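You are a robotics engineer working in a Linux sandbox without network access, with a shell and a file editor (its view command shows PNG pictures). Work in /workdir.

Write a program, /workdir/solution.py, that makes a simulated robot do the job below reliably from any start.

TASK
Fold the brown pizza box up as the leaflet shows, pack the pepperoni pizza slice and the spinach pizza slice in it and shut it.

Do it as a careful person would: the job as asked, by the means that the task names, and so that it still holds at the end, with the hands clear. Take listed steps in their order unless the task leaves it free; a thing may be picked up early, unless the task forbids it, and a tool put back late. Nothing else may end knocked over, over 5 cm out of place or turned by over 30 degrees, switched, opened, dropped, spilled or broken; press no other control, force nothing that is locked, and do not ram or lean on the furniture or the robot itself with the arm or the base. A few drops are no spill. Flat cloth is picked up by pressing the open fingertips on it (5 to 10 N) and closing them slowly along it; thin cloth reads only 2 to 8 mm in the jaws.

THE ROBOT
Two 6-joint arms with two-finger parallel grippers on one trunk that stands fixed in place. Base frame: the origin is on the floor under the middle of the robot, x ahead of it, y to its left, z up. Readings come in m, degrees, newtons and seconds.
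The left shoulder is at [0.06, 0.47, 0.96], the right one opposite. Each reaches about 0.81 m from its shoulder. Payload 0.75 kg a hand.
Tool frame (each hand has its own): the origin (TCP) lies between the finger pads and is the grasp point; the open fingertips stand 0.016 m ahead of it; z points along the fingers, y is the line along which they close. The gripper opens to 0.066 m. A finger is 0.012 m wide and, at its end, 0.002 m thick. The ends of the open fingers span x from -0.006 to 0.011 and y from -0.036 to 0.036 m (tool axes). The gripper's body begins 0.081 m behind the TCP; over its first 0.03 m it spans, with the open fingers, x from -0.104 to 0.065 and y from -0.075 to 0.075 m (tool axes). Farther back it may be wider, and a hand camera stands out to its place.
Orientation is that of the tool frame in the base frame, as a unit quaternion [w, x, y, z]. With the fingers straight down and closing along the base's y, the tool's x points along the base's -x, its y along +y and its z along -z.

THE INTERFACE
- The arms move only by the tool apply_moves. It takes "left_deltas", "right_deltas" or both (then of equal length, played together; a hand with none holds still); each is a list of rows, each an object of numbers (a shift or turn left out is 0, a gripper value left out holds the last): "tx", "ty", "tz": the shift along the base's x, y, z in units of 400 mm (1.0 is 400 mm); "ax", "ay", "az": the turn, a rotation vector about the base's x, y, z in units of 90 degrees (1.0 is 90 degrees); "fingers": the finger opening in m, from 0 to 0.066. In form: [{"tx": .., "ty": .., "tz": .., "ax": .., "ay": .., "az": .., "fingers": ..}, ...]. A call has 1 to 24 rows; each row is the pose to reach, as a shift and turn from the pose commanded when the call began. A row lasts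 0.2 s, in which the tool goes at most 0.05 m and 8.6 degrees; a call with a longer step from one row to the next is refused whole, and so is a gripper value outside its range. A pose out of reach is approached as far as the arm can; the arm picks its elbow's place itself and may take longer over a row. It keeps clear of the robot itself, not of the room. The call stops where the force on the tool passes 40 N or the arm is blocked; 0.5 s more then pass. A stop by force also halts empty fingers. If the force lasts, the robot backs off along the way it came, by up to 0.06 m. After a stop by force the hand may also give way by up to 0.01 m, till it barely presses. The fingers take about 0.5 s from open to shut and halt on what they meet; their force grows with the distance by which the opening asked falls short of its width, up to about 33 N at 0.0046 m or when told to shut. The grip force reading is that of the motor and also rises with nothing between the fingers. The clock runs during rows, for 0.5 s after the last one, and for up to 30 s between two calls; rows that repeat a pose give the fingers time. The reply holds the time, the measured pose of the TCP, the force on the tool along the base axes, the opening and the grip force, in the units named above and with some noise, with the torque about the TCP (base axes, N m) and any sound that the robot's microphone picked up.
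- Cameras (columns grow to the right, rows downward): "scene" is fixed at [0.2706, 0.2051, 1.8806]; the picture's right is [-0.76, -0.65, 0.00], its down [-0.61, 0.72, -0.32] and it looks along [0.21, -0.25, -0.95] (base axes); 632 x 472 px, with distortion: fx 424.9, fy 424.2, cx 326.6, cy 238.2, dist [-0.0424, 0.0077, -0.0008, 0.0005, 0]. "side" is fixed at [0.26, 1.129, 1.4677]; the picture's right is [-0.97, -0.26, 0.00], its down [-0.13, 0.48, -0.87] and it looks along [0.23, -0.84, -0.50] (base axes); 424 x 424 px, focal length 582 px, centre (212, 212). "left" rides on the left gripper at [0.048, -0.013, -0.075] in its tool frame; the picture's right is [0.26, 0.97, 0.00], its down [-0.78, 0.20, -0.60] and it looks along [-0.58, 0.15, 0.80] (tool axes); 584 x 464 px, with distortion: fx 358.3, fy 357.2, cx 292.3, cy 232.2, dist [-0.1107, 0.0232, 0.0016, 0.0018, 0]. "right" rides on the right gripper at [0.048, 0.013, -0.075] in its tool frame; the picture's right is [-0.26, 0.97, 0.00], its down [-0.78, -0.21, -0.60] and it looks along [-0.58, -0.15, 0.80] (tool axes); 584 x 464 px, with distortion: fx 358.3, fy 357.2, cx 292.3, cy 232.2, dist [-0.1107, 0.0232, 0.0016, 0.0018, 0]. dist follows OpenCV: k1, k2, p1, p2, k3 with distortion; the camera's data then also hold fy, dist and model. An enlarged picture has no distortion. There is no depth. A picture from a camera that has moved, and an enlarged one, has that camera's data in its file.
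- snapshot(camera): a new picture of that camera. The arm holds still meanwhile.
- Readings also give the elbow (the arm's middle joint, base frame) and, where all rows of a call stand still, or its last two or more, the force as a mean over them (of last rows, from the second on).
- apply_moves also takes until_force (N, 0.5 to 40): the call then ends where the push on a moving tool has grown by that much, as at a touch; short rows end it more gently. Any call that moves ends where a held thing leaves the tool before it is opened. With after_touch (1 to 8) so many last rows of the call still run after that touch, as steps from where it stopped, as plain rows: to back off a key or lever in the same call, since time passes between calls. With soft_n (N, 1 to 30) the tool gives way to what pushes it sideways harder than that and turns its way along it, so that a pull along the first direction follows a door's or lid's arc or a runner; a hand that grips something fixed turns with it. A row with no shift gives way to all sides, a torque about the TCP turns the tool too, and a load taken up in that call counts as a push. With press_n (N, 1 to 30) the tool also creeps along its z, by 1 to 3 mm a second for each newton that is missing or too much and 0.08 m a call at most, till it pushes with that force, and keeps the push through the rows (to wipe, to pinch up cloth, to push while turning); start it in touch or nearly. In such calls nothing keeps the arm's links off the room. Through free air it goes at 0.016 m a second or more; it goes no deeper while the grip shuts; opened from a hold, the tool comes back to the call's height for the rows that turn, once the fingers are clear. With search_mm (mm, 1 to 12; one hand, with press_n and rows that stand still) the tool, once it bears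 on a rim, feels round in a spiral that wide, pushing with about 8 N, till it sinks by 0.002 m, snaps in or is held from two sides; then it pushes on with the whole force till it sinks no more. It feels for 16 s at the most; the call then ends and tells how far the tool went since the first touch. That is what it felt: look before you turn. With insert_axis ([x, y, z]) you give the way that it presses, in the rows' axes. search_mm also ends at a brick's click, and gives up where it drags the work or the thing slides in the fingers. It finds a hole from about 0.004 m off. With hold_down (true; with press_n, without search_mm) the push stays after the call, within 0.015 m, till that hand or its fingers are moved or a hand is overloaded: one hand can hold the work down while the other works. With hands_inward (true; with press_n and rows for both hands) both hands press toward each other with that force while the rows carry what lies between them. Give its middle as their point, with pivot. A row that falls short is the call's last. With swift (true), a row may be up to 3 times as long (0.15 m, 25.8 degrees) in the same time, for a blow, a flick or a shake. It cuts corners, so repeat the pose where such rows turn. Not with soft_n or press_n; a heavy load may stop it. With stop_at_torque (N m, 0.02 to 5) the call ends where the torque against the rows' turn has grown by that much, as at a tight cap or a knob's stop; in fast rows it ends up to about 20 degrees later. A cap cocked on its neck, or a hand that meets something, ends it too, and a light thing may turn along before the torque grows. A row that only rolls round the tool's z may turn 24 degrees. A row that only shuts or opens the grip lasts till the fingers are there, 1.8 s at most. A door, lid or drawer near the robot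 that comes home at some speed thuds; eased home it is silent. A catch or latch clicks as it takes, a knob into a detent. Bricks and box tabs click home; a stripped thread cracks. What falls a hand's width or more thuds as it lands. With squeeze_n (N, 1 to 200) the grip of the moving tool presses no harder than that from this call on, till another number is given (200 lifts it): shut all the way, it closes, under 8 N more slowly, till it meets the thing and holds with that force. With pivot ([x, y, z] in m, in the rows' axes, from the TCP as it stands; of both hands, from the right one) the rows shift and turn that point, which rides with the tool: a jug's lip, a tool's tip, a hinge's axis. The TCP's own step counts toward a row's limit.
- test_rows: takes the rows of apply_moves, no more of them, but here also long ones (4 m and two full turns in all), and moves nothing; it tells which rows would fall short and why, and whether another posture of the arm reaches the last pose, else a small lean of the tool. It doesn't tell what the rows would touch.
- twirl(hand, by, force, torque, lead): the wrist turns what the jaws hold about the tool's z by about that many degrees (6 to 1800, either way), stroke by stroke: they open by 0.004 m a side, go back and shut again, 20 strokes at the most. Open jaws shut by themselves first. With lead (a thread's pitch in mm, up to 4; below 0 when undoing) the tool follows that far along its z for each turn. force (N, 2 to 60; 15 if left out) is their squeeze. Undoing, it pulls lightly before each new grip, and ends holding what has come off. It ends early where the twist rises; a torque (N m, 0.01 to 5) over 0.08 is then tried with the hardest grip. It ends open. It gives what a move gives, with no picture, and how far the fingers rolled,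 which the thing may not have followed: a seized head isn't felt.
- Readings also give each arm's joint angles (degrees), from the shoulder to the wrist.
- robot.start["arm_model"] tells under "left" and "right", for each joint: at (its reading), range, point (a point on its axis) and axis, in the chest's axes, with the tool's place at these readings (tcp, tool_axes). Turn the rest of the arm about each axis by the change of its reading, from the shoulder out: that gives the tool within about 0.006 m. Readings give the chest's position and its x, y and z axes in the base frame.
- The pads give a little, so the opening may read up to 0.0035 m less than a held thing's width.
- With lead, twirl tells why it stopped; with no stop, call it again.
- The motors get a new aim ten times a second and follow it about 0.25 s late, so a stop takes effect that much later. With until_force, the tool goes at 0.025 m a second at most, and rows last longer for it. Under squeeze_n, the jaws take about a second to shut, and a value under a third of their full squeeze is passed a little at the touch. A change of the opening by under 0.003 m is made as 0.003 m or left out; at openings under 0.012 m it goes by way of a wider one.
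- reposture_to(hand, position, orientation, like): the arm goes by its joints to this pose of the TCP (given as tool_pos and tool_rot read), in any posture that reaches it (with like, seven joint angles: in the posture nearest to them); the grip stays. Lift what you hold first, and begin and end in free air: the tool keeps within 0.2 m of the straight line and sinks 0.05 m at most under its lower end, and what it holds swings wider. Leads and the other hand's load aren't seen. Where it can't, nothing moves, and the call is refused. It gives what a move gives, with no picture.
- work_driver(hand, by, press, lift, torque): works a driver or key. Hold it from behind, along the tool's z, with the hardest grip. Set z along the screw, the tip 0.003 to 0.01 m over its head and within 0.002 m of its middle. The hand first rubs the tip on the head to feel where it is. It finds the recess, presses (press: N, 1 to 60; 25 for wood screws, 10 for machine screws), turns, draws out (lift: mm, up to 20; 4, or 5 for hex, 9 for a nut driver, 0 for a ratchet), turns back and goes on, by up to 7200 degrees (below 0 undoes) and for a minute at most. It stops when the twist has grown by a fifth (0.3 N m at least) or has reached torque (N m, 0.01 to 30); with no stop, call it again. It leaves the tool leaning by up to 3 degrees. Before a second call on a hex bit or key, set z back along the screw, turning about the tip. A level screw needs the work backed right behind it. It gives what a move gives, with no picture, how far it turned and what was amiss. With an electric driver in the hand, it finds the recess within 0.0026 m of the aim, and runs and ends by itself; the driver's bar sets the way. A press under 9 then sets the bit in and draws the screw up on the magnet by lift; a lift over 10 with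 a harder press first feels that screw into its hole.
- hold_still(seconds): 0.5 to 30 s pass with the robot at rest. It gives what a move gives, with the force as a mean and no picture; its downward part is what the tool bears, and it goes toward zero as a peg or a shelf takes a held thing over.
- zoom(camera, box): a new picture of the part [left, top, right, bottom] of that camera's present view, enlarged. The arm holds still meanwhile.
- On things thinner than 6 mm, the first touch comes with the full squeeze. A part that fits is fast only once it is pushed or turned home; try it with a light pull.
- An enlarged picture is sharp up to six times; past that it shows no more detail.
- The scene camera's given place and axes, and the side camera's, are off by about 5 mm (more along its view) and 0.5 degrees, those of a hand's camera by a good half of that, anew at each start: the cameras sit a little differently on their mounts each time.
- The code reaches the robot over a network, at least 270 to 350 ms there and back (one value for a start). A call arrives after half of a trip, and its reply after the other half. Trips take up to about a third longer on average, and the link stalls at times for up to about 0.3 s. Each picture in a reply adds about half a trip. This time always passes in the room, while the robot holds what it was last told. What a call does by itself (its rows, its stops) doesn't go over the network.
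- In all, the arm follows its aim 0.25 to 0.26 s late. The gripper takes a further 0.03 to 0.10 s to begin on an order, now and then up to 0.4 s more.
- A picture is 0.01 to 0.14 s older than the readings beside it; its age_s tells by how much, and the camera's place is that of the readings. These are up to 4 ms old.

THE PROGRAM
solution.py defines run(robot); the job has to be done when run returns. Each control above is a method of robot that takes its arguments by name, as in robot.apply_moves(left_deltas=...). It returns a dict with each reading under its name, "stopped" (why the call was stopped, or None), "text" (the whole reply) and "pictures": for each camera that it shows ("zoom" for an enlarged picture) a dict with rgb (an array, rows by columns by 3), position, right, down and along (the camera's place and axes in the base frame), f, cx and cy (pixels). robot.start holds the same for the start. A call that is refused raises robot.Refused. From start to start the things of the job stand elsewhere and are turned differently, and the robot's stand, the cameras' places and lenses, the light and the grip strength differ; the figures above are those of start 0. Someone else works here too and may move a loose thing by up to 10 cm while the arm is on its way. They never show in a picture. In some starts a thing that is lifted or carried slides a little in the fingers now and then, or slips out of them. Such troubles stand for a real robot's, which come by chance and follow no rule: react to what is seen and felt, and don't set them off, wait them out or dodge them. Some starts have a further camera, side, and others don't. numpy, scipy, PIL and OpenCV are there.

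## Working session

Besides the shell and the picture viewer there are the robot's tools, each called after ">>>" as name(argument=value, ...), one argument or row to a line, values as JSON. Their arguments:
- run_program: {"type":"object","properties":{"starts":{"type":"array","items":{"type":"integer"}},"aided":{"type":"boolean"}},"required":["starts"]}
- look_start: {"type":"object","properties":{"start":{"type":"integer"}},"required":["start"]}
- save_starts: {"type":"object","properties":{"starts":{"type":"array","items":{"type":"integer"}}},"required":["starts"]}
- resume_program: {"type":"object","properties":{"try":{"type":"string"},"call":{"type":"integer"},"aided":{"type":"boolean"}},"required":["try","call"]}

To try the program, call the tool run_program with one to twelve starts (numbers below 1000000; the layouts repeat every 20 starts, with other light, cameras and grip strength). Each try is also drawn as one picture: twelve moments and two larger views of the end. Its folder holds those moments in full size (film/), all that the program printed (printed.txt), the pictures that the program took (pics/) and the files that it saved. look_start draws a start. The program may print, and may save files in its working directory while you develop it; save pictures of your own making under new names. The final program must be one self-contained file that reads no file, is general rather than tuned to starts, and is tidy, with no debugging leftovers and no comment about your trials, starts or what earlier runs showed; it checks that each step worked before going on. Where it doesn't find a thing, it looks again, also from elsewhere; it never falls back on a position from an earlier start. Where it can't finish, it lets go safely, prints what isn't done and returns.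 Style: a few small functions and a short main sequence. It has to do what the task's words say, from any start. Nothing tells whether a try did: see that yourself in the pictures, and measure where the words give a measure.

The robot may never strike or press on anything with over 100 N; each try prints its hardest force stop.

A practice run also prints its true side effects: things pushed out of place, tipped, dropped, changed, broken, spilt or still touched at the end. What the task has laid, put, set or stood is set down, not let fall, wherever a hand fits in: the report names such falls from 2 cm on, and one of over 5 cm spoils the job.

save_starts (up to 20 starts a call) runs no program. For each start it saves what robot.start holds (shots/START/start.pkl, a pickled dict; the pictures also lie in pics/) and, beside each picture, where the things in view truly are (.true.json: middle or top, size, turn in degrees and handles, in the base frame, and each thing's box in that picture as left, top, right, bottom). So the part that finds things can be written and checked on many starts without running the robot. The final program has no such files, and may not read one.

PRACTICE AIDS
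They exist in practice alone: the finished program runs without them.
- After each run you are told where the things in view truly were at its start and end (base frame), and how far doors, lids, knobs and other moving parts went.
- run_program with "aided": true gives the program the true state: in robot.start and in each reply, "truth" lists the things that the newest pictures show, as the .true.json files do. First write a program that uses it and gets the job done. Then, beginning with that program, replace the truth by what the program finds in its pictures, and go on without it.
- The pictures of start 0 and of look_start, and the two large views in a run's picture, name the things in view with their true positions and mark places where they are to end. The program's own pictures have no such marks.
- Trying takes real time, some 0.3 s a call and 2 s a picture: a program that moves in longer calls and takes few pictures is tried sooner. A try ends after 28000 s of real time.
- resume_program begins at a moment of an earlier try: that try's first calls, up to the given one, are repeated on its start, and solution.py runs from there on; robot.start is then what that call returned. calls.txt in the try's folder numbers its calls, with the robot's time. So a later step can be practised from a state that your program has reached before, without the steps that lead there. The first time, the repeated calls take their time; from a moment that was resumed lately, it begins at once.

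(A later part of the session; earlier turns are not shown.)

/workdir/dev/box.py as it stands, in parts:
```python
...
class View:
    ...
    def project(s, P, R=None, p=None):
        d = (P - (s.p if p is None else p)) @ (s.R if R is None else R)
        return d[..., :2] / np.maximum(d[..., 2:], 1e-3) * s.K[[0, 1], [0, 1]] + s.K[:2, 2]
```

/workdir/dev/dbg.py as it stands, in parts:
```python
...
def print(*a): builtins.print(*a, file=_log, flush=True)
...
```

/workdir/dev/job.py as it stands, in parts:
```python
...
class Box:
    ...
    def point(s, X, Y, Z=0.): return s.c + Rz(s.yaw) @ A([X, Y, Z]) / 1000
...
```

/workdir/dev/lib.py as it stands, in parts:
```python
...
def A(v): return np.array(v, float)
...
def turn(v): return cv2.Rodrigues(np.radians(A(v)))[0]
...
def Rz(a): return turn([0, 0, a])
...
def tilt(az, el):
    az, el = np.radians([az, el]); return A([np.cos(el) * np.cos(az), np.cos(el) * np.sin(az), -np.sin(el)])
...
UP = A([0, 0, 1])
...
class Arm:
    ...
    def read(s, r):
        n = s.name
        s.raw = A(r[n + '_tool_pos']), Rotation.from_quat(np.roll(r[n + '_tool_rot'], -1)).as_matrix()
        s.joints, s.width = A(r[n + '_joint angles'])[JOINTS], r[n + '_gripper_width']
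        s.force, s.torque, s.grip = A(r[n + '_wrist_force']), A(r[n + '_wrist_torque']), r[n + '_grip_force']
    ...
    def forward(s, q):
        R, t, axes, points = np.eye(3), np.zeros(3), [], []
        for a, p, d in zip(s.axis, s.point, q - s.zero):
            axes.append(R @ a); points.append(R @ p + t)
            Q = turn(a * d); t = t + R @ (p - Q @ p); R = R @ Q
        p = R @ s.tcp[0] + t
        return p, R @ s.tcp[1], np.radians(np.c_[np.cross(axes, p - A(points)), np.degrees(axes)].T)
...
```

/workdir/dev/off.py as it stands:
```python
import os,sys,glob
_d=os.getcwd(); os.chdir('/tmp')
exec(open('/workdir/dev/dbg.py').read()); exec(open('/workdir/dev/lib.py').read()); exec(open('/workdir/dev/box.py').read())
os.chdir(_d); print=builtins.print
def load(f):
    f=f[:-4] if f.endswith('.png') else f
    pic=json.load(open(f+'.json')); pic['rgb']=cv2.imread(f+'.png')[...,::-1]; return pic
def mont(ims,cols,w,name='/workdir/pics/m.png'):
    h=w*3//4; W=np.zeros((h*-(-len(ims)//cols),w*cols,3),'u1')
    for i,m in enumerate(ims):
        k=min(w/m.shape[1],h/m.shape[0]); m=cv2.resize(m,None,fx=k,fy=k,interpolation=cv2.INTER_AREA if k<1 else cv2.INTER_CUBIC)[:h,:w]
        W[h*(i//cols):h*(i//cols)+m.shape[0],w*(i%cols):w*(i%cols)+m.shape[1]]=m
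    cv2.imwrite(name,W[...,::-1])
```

View /workdir/pics/fit_049_start12.png

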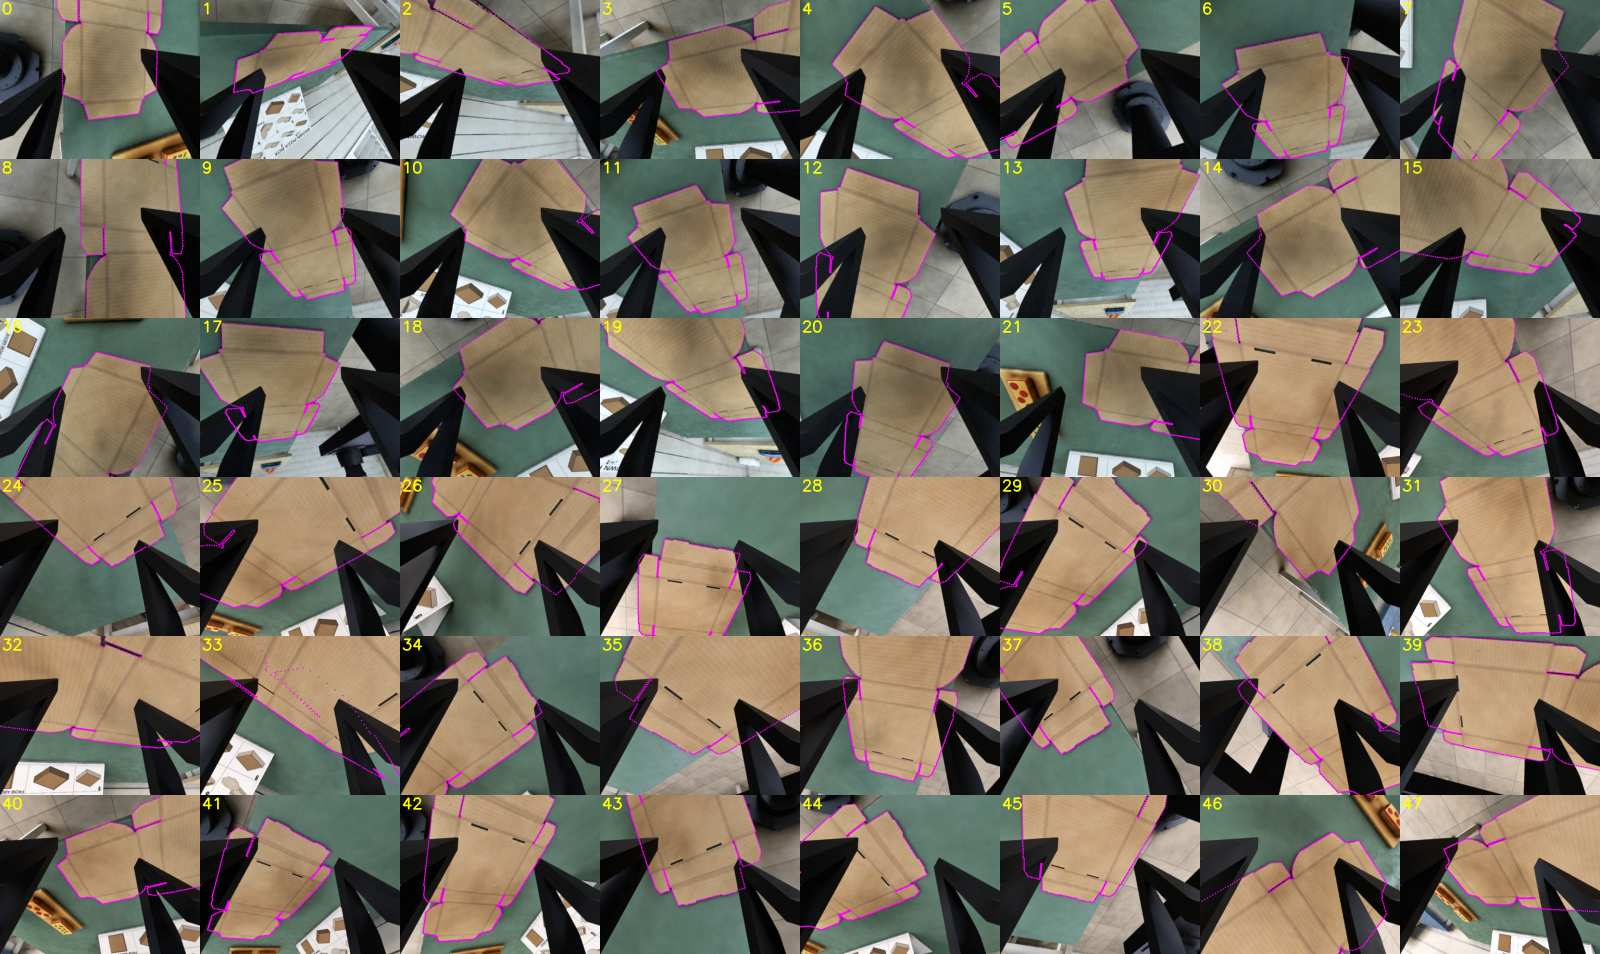

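```bash
cd /workdir; cat > dev/an13.py <<'E'
import pickle,sys,glob
exec(open('/workdir/dev/lib.py').read())
for d in sys.argv[1:]:
    D=pickle.load(open(f'/workdir/pics/fit_{d}.pkl','rb'))
    for h in ('right','left'):
        arm=Arm(h,D['start']['arm_model'][h],D['start']); rs=[r for r in D['data'] if r['hand']==h and 'x' in r and r['n']>60 and r['sd'][:3].max()<1.]
        X=A([r['x'] for r in rs]); W=1/np.hypot(3*A([r['sd'] for r in rs]),[.5,.5,.5,.15,.15,.15])
        print(d,h,len(rs),'mean',X.mean(0).round(1),'sd',X.std(0).round(1))
        def cols(r,kind):
            p,R,J=arm.forward(r['joints']); J=J*A([1000,1000,1000,1,1,1])[:,None]; c=[]; pr=[]
            for k in kind:
                if k=='o': c+=list(J.T); pr+=[5]*6
                if k=='m':
                    cam=R@A([.048,0,-.075])*1000
                    c+=[np.r_[R[:,i],0,0,0] for i in range(3)]+[np.r_[np.cross(np.radians(R[:,i]),-cam),R[:,i]] for i in range(3)]; pr+=[4]*3+[.5]*3
                if k=='g': c+=list((J*J[2]/1000*57.3).T[1:5]); pr+=[10]*4
                if k=='b': c+=list((J*r['play']).T); pr+=[1]*6
                if k=='s': c+=[np.eye(6)[i] for i in range(3)]; pr+=[10]*3
                if k=='w': c+=[np.eye(6)[i] for i in range(3,6)]; pr+=[5]*3
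                if k=='k': c+=list((J*(r['joints']-[0,30,80,0,0,0])/100).T); pr+=[3]*6
                if k=='S': c+=list((J*np.sin(np.radians(r['joints']))).T)+list((J*np.cos(np.radians(r['joints']))).T); pr+=[2]*12
                if k=='3': 
                    q=r['joints']; ax=Rz(-q[0])@turn([0,q[1],0])@UP; c+=[np.r_[np.cross(np.radians(ax),(p-arm.point[1])*1000),ax]]; pr+=[3]
            return A(c).T,A(pr)
        for kind in ('swm','om','omg','omb','omk','omS','om3','omgb','omgbsw'):
            C=A([cols(r,kind)[0] for r in rs]); pr=cols(rs[0],kind)[1]
            s=least_squares(lambda t: np.r_[((C@t-X)*W).ravel(),t/pr],np.zeros(len(pr)),loss='soft_l1'); E=C@s.x-X
            print('  ',kind.ljust(7),'res',(1.48*np.median(abs(E),0)).round(2),s.x.round(1) if kind in('om','omgb') else '')
E
python3 dev/an13.py 049_start12 050_start3 050_start9
```

```text
049_start12 right 17 mean [ 1.6 -1.1 -3.7 -2.1 -1.1  0.7] sd [3.2 2.6 2.6 0.5 0.5 0.6]
   swm     res [1.69 0.9  1.83 0.18 0.3  0.26] 
   om      res [1.01 0.82 0.9  0.18 0.14 0.21] [ 0.6  0.3 -0.4 -2.4  0.6  0.7  0.8 -1.   2.6  0.1  0.5  0. ]
   omg     res [0.78 0.59 0.95 0.08 0.22 0.14] 
   omb     res [1.01 0.7  1.1  0.12 0.25 0.14] 
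   omk     res [0.59 0.31 0.75 0.15 0.17 0.18] 
   omS     res [0.56 0.29 0.74 0.14 0.16 0.09] 
   om3     res [0.73 0.82 1.04 0.15 0.16 0.2 ] 
   omgb    res [0.91 0.65 0.86 0.09 0.2  0.14] [ 0.6  0.2 -0.4 -2.5  0.5  0.7  1.1 -0.7  2.6 -0.   0.5  0.  -0.2 -0.   2.5 -2.3 -0.   0.   0.   0.  -0.  -0.1]
   omgbsw  res [0.56 0.35 0.82 0.06 0.15 0.06] 
049_start12 left 10 mean [-0.2 -2.   0.3 -0.1 -0.8 -1.4] sd [2.3 1.8 1.3 0.5 0.4 0.2]
   swm     res [1.29 1.04 1.35 0.29 0.38 0.15] 
   om      res [0.97 0.88 0.77 0.08 0.16 0.07] [ 0.4 -0.6  0.8 -0.4 -1.4 -0.8 -0.5  2.4  0.6  0.1  0.2 -0. ]
   omg     res [0.87 0.85 0.63 0.09 0.12 0.06] 
   omb     res [0.97 0.73 0.77 0.09 0.19 0.05] 
   omk     res [1.2  0.6  0.59 0.11 0.13 0.06] 
   omS     res [1.09 0.52 0.58 0.11 0.15 0.06] 
   om3     res [1.02 0.71 0.73 0.06 0.11 0.06] 
   omgb    res [0.91 0.81 0.65 0.11 0.11 0.05] [ 0.4 -1.1  1.6 -0.4 -1.3 -0.8 -0.5  2.4  1.2  0.1  0.2 -0.  -0.8  2.7 -2.  -4.1  0.   0.   0.  -0.   0.  -0. ]
   omgbsw  res [0.9  0.33 0.52 0.07 0.14 0.03] 
050_start3 right 18 mean [ 2.8 -7.6  4.5  2.4  3.4 -4.1] sd [2.3 3.  3.2 0.8 0.6 0.5]
   swm     res [1.71 2.51 2.59 0.39 0.25 0.44] 
   om      res [1.31 1.17 0.78 0.34 0.27 0.17] [-1.5 -0.5  0.3  3.7  0.7  1.7 -0.8 -1.2 -3.5  0.1  0.3  0. ]
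   omg     res [1.13 1.35 0.85 0.31 0.23 0.18] 
   omb     res [1.34 1.14 0.74 0.37 0.24 0.16] 
   omk     res [0.88 1.29 1.18 0.32 0.24 0.2 ] 
   omS     res [1.07 1.22 1.06 0.36 0.26 0.17] 
   om3     res [1.28 1.08 0.75 0.33 0.28 0.18] 
   omgb    res [1.19 1.27 0.83 0.36 0.25 0.15] [-1.5  0.3 -0.3  3.7  0.8  1.7 -0.6 -1.2 -3.7  0.1  0.3  0.   1.3 -1.6 -0.5  0.5 -0.   0.   0.   0.   0.  -0.1]
   omgbsw  res [0.53 0.47 0.68 0.06 0.12 0.06] 
050_start3 left 14 mean [ 0.1 -0.9  2.3  1.7  0.1 -1.7] sd [1.8 1.5 1.7 0.3 0.6 0.5]
   swm     res [1.55 2.01 2.07 0.32 0.57 0.21] 
   om      res [1.22 0.98 0.57 0.1  0.22 0.1 ] [ 0.5  0.3 -0.6 -1.6  1.  -0.8 -2.2 -1.1 -2.3  0.1  0.4  0. ]
   omg     res [0.96 0.86 0.67 0.13 0.23 0.09] 
   omb     res [1.07 0.88 0.6  0.12 0.19 0.1 ] 
   omk     res [0.72 0.74 0.48 0.09 0.15 0.1 ] 
   omS     res [0.57 0.57 0.37 0.09 0.18 0.1 ] 
   om3     res [1.22 0.98 0.57 0.09 0.22 0.1 ] 
   omgb    res [0.94 0.77 0.46 0.12 0.17 0.1 ] [ 0.5  0.7 -0.9 -1.6  1.  -0.9 -1.9 -1.2 -2.5  0.1  0.4  0.   0.6 -1.1  0.2 -0.4 -0.   0.  -0.  -0.  -0.1 -0.1]
   omgbsw  res [0.39 0.41 0.55 0.06 0.14 0.05] 
050_start9 right 17 mean [ 7.  -5.7 -1.1 -2.2  1.6 -0.8] sd [4.  3.5 2.7 0.4 1.  0.8]
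   swm     res [1.11 1.65 2.5  0.4  1.01 0.47] 
   om      res [1.13 1.69 2.18 0.26 0.36 0.11] [-0.6  1.  -1.9 -0.4  3.6  0.1 -4.8 -3.6  1.1 -0.3  0.1  0. ]
   omg     res [1.03 1.96 1.4  0.26 0.21 0.15] 
   omb     res [0.99 1.71 2.35 0.28 0.33 0.14] 
   omk     res [1.05 0.81 1.76 0.2  0.25 0.2 ] 
   omS     res [1.1  0.66 1.8  0.16 0.24 0.2 ] 
   om3     res [1.15 1.7  2.2  0.26 0.36 0.11] 
   omgb    res [0.88 1.42 1.34 0.23 0.24 0.13] [-0.6  2.3 -1.5 -0.3  3.4  0.1 -4.6 -3.7  0.7 -0.2  0.1  0.   2.3  1.1  1.2 -2.9 -0.  -0.  -0.1 -0.1 -0.1 -0. ]
   omgbsw  res [0.69 0.39 1.19 0.06 0.14 0.06] 
050_start9 left 3 mean [ 4.5  6.9 -4.4 -1.4  3.2  5.3] sd [2.1 3.3 1.7 0.6 1.5 0.8]
   swm     res [2.02 2.22 1.53 0.27 0.7  0.83] 
   om      res [0.19 0.07 1.49 0.33 0.27 0.03] [-1.6  0.6 -0.8  2.6  1.5  2.8 -2.3  1.7  1.6 -0.1  0.1 -0. ]
   omg     res [0.67 0.49 0.97 0.22 0.29 0.06] 
   omb     res [0.61 0.27 2.38 0.26 0.33 0.07] 
   omk     res [0.34 0.06 1.22 0.27 0.33 0.09] 
   omS     res [0.41 0.11 1.18 0.25 0.33 0.08] 
   om3     res [0.2  0.07 1.47 0.33 0.27 0.03] 
   omgb    res [0.41 0.11 1.28 0.21 0.28 0.07] [-1.6  2.  -0.9  2.8  1.1  2.7 -2.   1.6  1.2 -0.2  0.1 -0.   2.7 -0.4  0.4 -6.2  0.  -0.1 -0.1  0.1 -0.   0. ]
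   omgbsw  res [0.22 0.27 0.33 0.06 0.09 0.03] 
```

```bash
cd /workdir; python3 - <<'E'
s=open('/workdir/dev/an13.py').read()
s=s.replace("for kind in ('swm','om','omg','omb','omk','omS','om3','omgb','omgbsw'):","for kind in ('oms','omsw','omsg','omsb','omsB','omsgB','omL'):")
s=s.replace("                if k=='k':","""                if k=='B': c+=[np.r_[np.cross(np.radians(a),(p-arm.point[1])*1000),a] for a in np.eye(3)[:2]]; pr+=[3]*2
                if k=='L':
                    q=r['joints']; c+=[np.r_[Rz(-q[0])@turn([0,q[1],0])@a,0,0,0] for a in np.eye(3)]+[np.r_[Rz(-q[0])@turn([0,q[1]+q[2],0])@a,0,0,0] for a in np.eye(3)[::2]]; pr+=[5]*5
                if k=='k':""")
s=s.replace("if kind in('om','omgb')","if kind in('oms','omsgB')").replace("print(d,h,len(rs),'mean',X.mean(0).round(1),'sd',X.std(0).round(1))","print(d,h,len(rs))").replace("r['n']>60 and r['sd'][:3].max()<1.","r['n']>50 and r['sd'][:3].max()<1.3")
open('/workdir/dev/an13.py','w').write(s)
E
python3 dev/an13.py 049_start12 050_start3 050_start9
```

```text
049_start12 right 20
   oms     res [0.71 0.31 0.7  0.09 0.14 0.08] [ 0.5 -0.1  0.5 -2.4  0.2  0.6  2.3 -0.6  3.1  0.1  0.4  0.   2.   3.7  1.8]
   omsw    res [0.85 0.31 0.72 0.06 0.14 0.07] 
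   omsg    res [0.8  0.37 0.75 0.07 0.1  0.06] 
   omsb    res [0.77 0.31 0.79 0.09 0.13 0.07] 
   omsB    res [0.67 0.31 0.75 0.06 0.15 0.07] 
   omsgB   res [0.73 0.35 0.65 0.06 0.11 0.07] [ 0.5 -0.3  0.6 -2.4  0.2  0.6  2.2 -0.6  3.4  0.   0.4  0.   2.1  3.   2.3 -0.5  0.6  0.3 -1.8 -0.  -0.1]
   omL     res [0.76 0.49 0.71 0.09 0.13 0.07] 
049_start12 left 12
   oms     res [1.04 0.15 0.57 0.09 0.19 0.1 ] [ 0.2 -0.4  0.4 -0.4 -1.2 -1.  -0.7  2.4  1.   0.1  0.2 -0.  -2.4 -0.6 -0. ]
   omsw    res [0.92 0.2  0.73 0.05 0.18 0.04] 
   omsg    res [0.92 0.15 0.75 0.07 0.21 0.07] 
   omsb    res [0.99 0.15 0.53 0.09 0.21 0.08] 
   omsB    res [1.06 0.22 0.8  0.07 0.1  0.05] 
   omsgB   res [0.94 0.32 0.5  0.07 0.15 0.04] [ 0.3 -1.3  0.5 -0.5 -1.1 -0.9 -0.6  2.2  0.8  0.1  0.2 -0.  -1.7 -0.6 -0.8 -0.9  0.2 -0.5 -0.4 -0.   0.4]
   omL     res [0.82 0.51 0.64 0.12 0.19 0.07] 
050_start3 right 20
   oms     res [0.66 0.3  1.02 0.16 0.11 0.08] [-0.8 -0.4  0.2  3.5  0.7  2.5 -1.6 -0.6 -3.7 -0.1  0.3  0.   5.1 -5.1 -0.4]
   omsw    res [0.53 0.25 0.87 0.12 0.08 0.06] 
   omsg    res [0.66 0.38 0.77 0.13 0.1  0.06] 
   omsb    res [0.55 0.38 1.02 0.16 0.12 0.04] 
   omsB    res [0.58 0.39 0.56 0.14 0.12 0.06] 
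   omsgB   res [0.59 0.34 0.49 0.13 0.15 0.06] [-0.9  0.6 -0.3  3.4  0.6  2.4 -1.5 -0.6 -3.5 -0.   0.4  0.   3.8 -5.1  0.7  0.7 -0.9  0.  -0.5  0.4 -0.2]
   omL     res [0.68 0.5  0.76 0.19 0.23 0.11] 
050_start3 left 20
   oms     res [0.5  0.42 0.7  0.09 0.13 0.07] [ 0.3  0.1  0.  -1.6  0.8 -0.9  0.3 -0.3 -3.   0.2  0.4  0.   2.5 -3.7  0.3]
   omsw    res [0.6  0.47 0.55 0.08 0.16 0.05] 
   omsg    res [0.52 0.49 0.73 0.07 0.15 0.05] 
   omsb    res [0.52 0.42 0.63 0.09 0.14 0.07] 
   omsB    res [0.55 0.41 0.58 0.09 0.15 0.06] 
   omsgB   res [0.53 0.52 0.62 0.07 0.16 0.05] [ 0.3  0.  -0.2 -1.6  0.8 -1.   0.4 -0.3 -2.7  0.2  0.3  0.   2.4 -3.8  0.7  0.2 -0.8 -0.6  0.4  0.1  0.1]
   omL     res [0.76 0.87 0.48 0.09 0.13 0.06] 
050_start9 right 17
   oms     res [0.72 0.35 1.48 0.11 0.18 0.12] [ 0.4  0.3 -0.6 -0.4  3.3  1.2 -3.2 -1.8  2.4 -0.2 -0.1  0.  11.7 -2.4  1.4]
   omsw    res [0.62 0.39 1.33 0.07 0.09 0.07] 
   omsg    res [0.66 0.4  1.49 0.08 0.12 0.13] 
   omsb    res [0.69 0.32 1.35 0.07 0.15 0.14] 
   omsB    res [0.37 0.41 0.56 0.1  0.13 0.09] 
   omsgB   res [0.43 0.34 0.6  0.09 0.16 0.08] [ 0.4  0.1 -0.7 -0.8  3.4  1.2 -3.2 -1.8  2.5 -0.  -0.2  0.  11.  -1.3  1.5  0.3 -0.3  0.7 -0.5  0.   0.6]
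   omL     res [0.6  0.59 1.76 0.16 0.31 0.11] 
050_start9 left 6
   oms     res [0.34 0.86 0.41 0.03 0.18 0.05] [-0.9 -0.3  0.4  2.5  1.4  3.5 -1.9  1.5  1.7 -0.1  0.2 -0.   7.3 -0.1 -0.5]
   omsw    res [0.47 0.8  0.66 0.08 0.2  0.03] 
   omsg    res [0.25 0.59 0.57 0.04 0.15 0.06] 
   omsb    res [0.49 0.74 0.61 0.08 0.11 0.05] 
   omsB    res [0.32 0.85 0.32 0.02 0.15 0.05] 
   omsgB   res [0.24 0.59 0.54 0.04 0.15 0.06] [-0.9 -0.2  0.8  2.5  1.4  3.6 -2.   1.6  1.3 -0.1  0.2 -0.   7.1  0.2 -0.9  0.1  1.8  0.6 -1.  -0.  -0. ]
   omL     res [0.91 1.01 0.87 0.12 0.21 0.04] 
```

```bash
cd /workdir
cat > dev/an14.py <<'E'
exec(open('/workdir/dev/off.py').read())
def lc(v,P):
    u=v.project(P).round().astype(int); H,W=v.rgb.shape[:2]; ok=(u>=0).all(1)&(u<[W,H]).all(1); c=v.rgb[u[ok,1],u[ok,0]].astype(float); c=c[c.max(1)>np.percentile(c.max(1),55)] if len(c)>5 else c
    m=np.median(c,0); return m
g=lambda x0,x1,y0,y1,z: A([(x,y,z) for x in np.linspace(x0,x1,15) for y in np.linspace(y0,y1,15)])
f=lambda m: f'{m[0]:3.0f} {np.log(m[0]/m[2]):5.2f} {np.log(m[0]/m[1]):5.2f}'
tiles=[]
for s in range(20):
    st=pickle.load(open(f'/workdir/shots/{s}/start.pkl','rb')); v=View(st['pictures']['scene']); T={t['name']:t for t in json.load(open(f'/workdir/shots/{s}/pics/000_scene.true.json'))['things']}
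    t=T['brown pizza box']; c=A(t['centre']); B=Rz(t['yaw']-180); sl=A(T['pepperoni pizza slice']['centre']); S=Rz(T['pepperoni pizza slice']['yaw'])
    fl=g(.22,.32,-.3,.4,.74); fl=v.p+(fl-v.p)*1.0
    print(s,v.p.round(2),round(v.K[0,0]),'side' in st['pictures'],'| card',f(lc(v,c+g(-.08,.08,-.3,.15,0)@B.T)),'| tab',f(lc(v,g(.7,.9,-.15,-.0,.74))),'| floor',f(lc(v,fl)),'| board',f(lc(v,sl+g(.035,.05,-.03,.03,-.011)@S.T)))
    X,Y=np.meshgrid(np.arange(.95,.1,-.004),np.arange(.62,-.55,-.004),indexing='ij'); u=v.project(np.stack([X,Y,X*0+.74],-1)).astype('f4')
    tiles.append(cv2.remap(v.rgb,u[...,0],u[...,1],1))
mont(tiles,5,310)
E
python3 dev/an14.py
```

```text
0 [0.27 0.21 1.88] 425 True | card 206  0.33  0.10 | tab 242 -0.04 -0.04 | floor 178  0.09  0.01 | board 190  0.63  0.17
1 [ 0.33 -0.19  1.76] 399 True | card 173  0.60  0.23 | tab 223  0.06  0.03 | floor 148  0.32  0.13 | board 204  0.86  0.26
2 [0.29 0.26 1.75] 428 True | card 161  0.36  0.14 | tab 197 -0.10 -0.03 | floor 126  0.07  0.03 | board 182  0.68  0.23
3 [ 0.08 -0.29  2.24] 615 True | card 234  0.49  0.18 | tab 252  0.01  0.01 | floor 177  0.21  0.08 | board 185  1.05  0.40
4 [ 0.22 -0.09  1.97] 605 True | card 186  0.66  0.19 | tab 225  0.07 -0.02 | floor 144  0.40  0.14 | board 202  1.12  0.30
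5 [ 0.12 -0.3   1.89] 615 True | card 189  0.46  0.18 | tab 216  0.02  0.01 | floor 162  0.22  0.10 | board 168  1.01  0.35
6 [ 0.13 -0.12  2.3 ] 597 True | card 195  0.50  0.19 | tab  88 -0.06 -0.22 | floor 156  0.22  0.09 | board 207  0.96  0.36
7 [0.21 0.08 1.91] 615 True | card 124  0.60  0.23 | tab 142  0.02 -0.01 | floor 112  0.15  0.06 | board 147  0.93  0.28
8 [0.18 0.01 2.29] 615 True | card 143  0.63  0.24 | tab  59 -0.03 -0.27 | floor 134  0.18  0.05 | board 169  0.96  0.32
9 [ 0.22 -0.25  1.92] 542 True | card 248  0.36  0.13 | tab 122 -0.08 -0.21 | floor 213  0.14  0.07 | board 237  0.86  0.29
10 [0.24 0.25 1.74] 526 True | card 170  0.37  0.12 | tab  73 -0.26 -0.33 | floor 156  0.09  0.04 | board 184  0.66  0.20
11 [0.51 0.03 1.96] 615 True | card 174  0.43  0.16 | tab  83 -0.17 -0.29 | floor 155  0.12  0.03 | board 221  0.81  0.19
12 [0.26 0.02 1.94] 590 True | card 178  0.43  0.17 | tab 202 -0.00  0.00 | floor 131  0.17  0.07 | board 198  0.97  0.38
13 [ 0.07 -0.08  2.23] 615 True | card 175  0.68  0.27 | tab 198  0.10  0.05 | floor 148  0.32  0.15 | board 198  0.97  0.33
14 [ 0.27 -0.05  1.76] 588 True | card 189  0.39  0.17 | tab 251 -0.02 -0.00 | floor 156  0.12  0.06 | board 224  0.70  0.22
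15 [ 0.25 -0.1   1.95] 570 True | card 169  0.57  0.20 | tab 224  0.00 -0.01 | floor 145  0.17  0.04 | board 162  0.98  0.33
16 [ 0.31 -0.33  1.93] 524 True | card 188  0.52  0.21 | tab  81 -0.05 -0.22 | floor 164  0.27  0.13 | board 206  0.74  0.24
17 [ 0.56 -0.39  1.97] 603 True | card 185  0.43  0.15 | tab  90 -0.12 -0.26 | floor 154  0.14  0.05 | board 179  0.84  0.26
18 [0.15 0.19 2.26] 615 True | card 186  0.54  0.20 | tab  84 -0.06 -0.21 | floor 123  0.24  0.09 | board 152  1.05  0.39
19 [0.3  0.15 1.86] 544 True | card 183  0.53  0.21 | tab 221  0.01  0.00 | floor 163  0.20  0.07 | board 193  0.80  0.27
```

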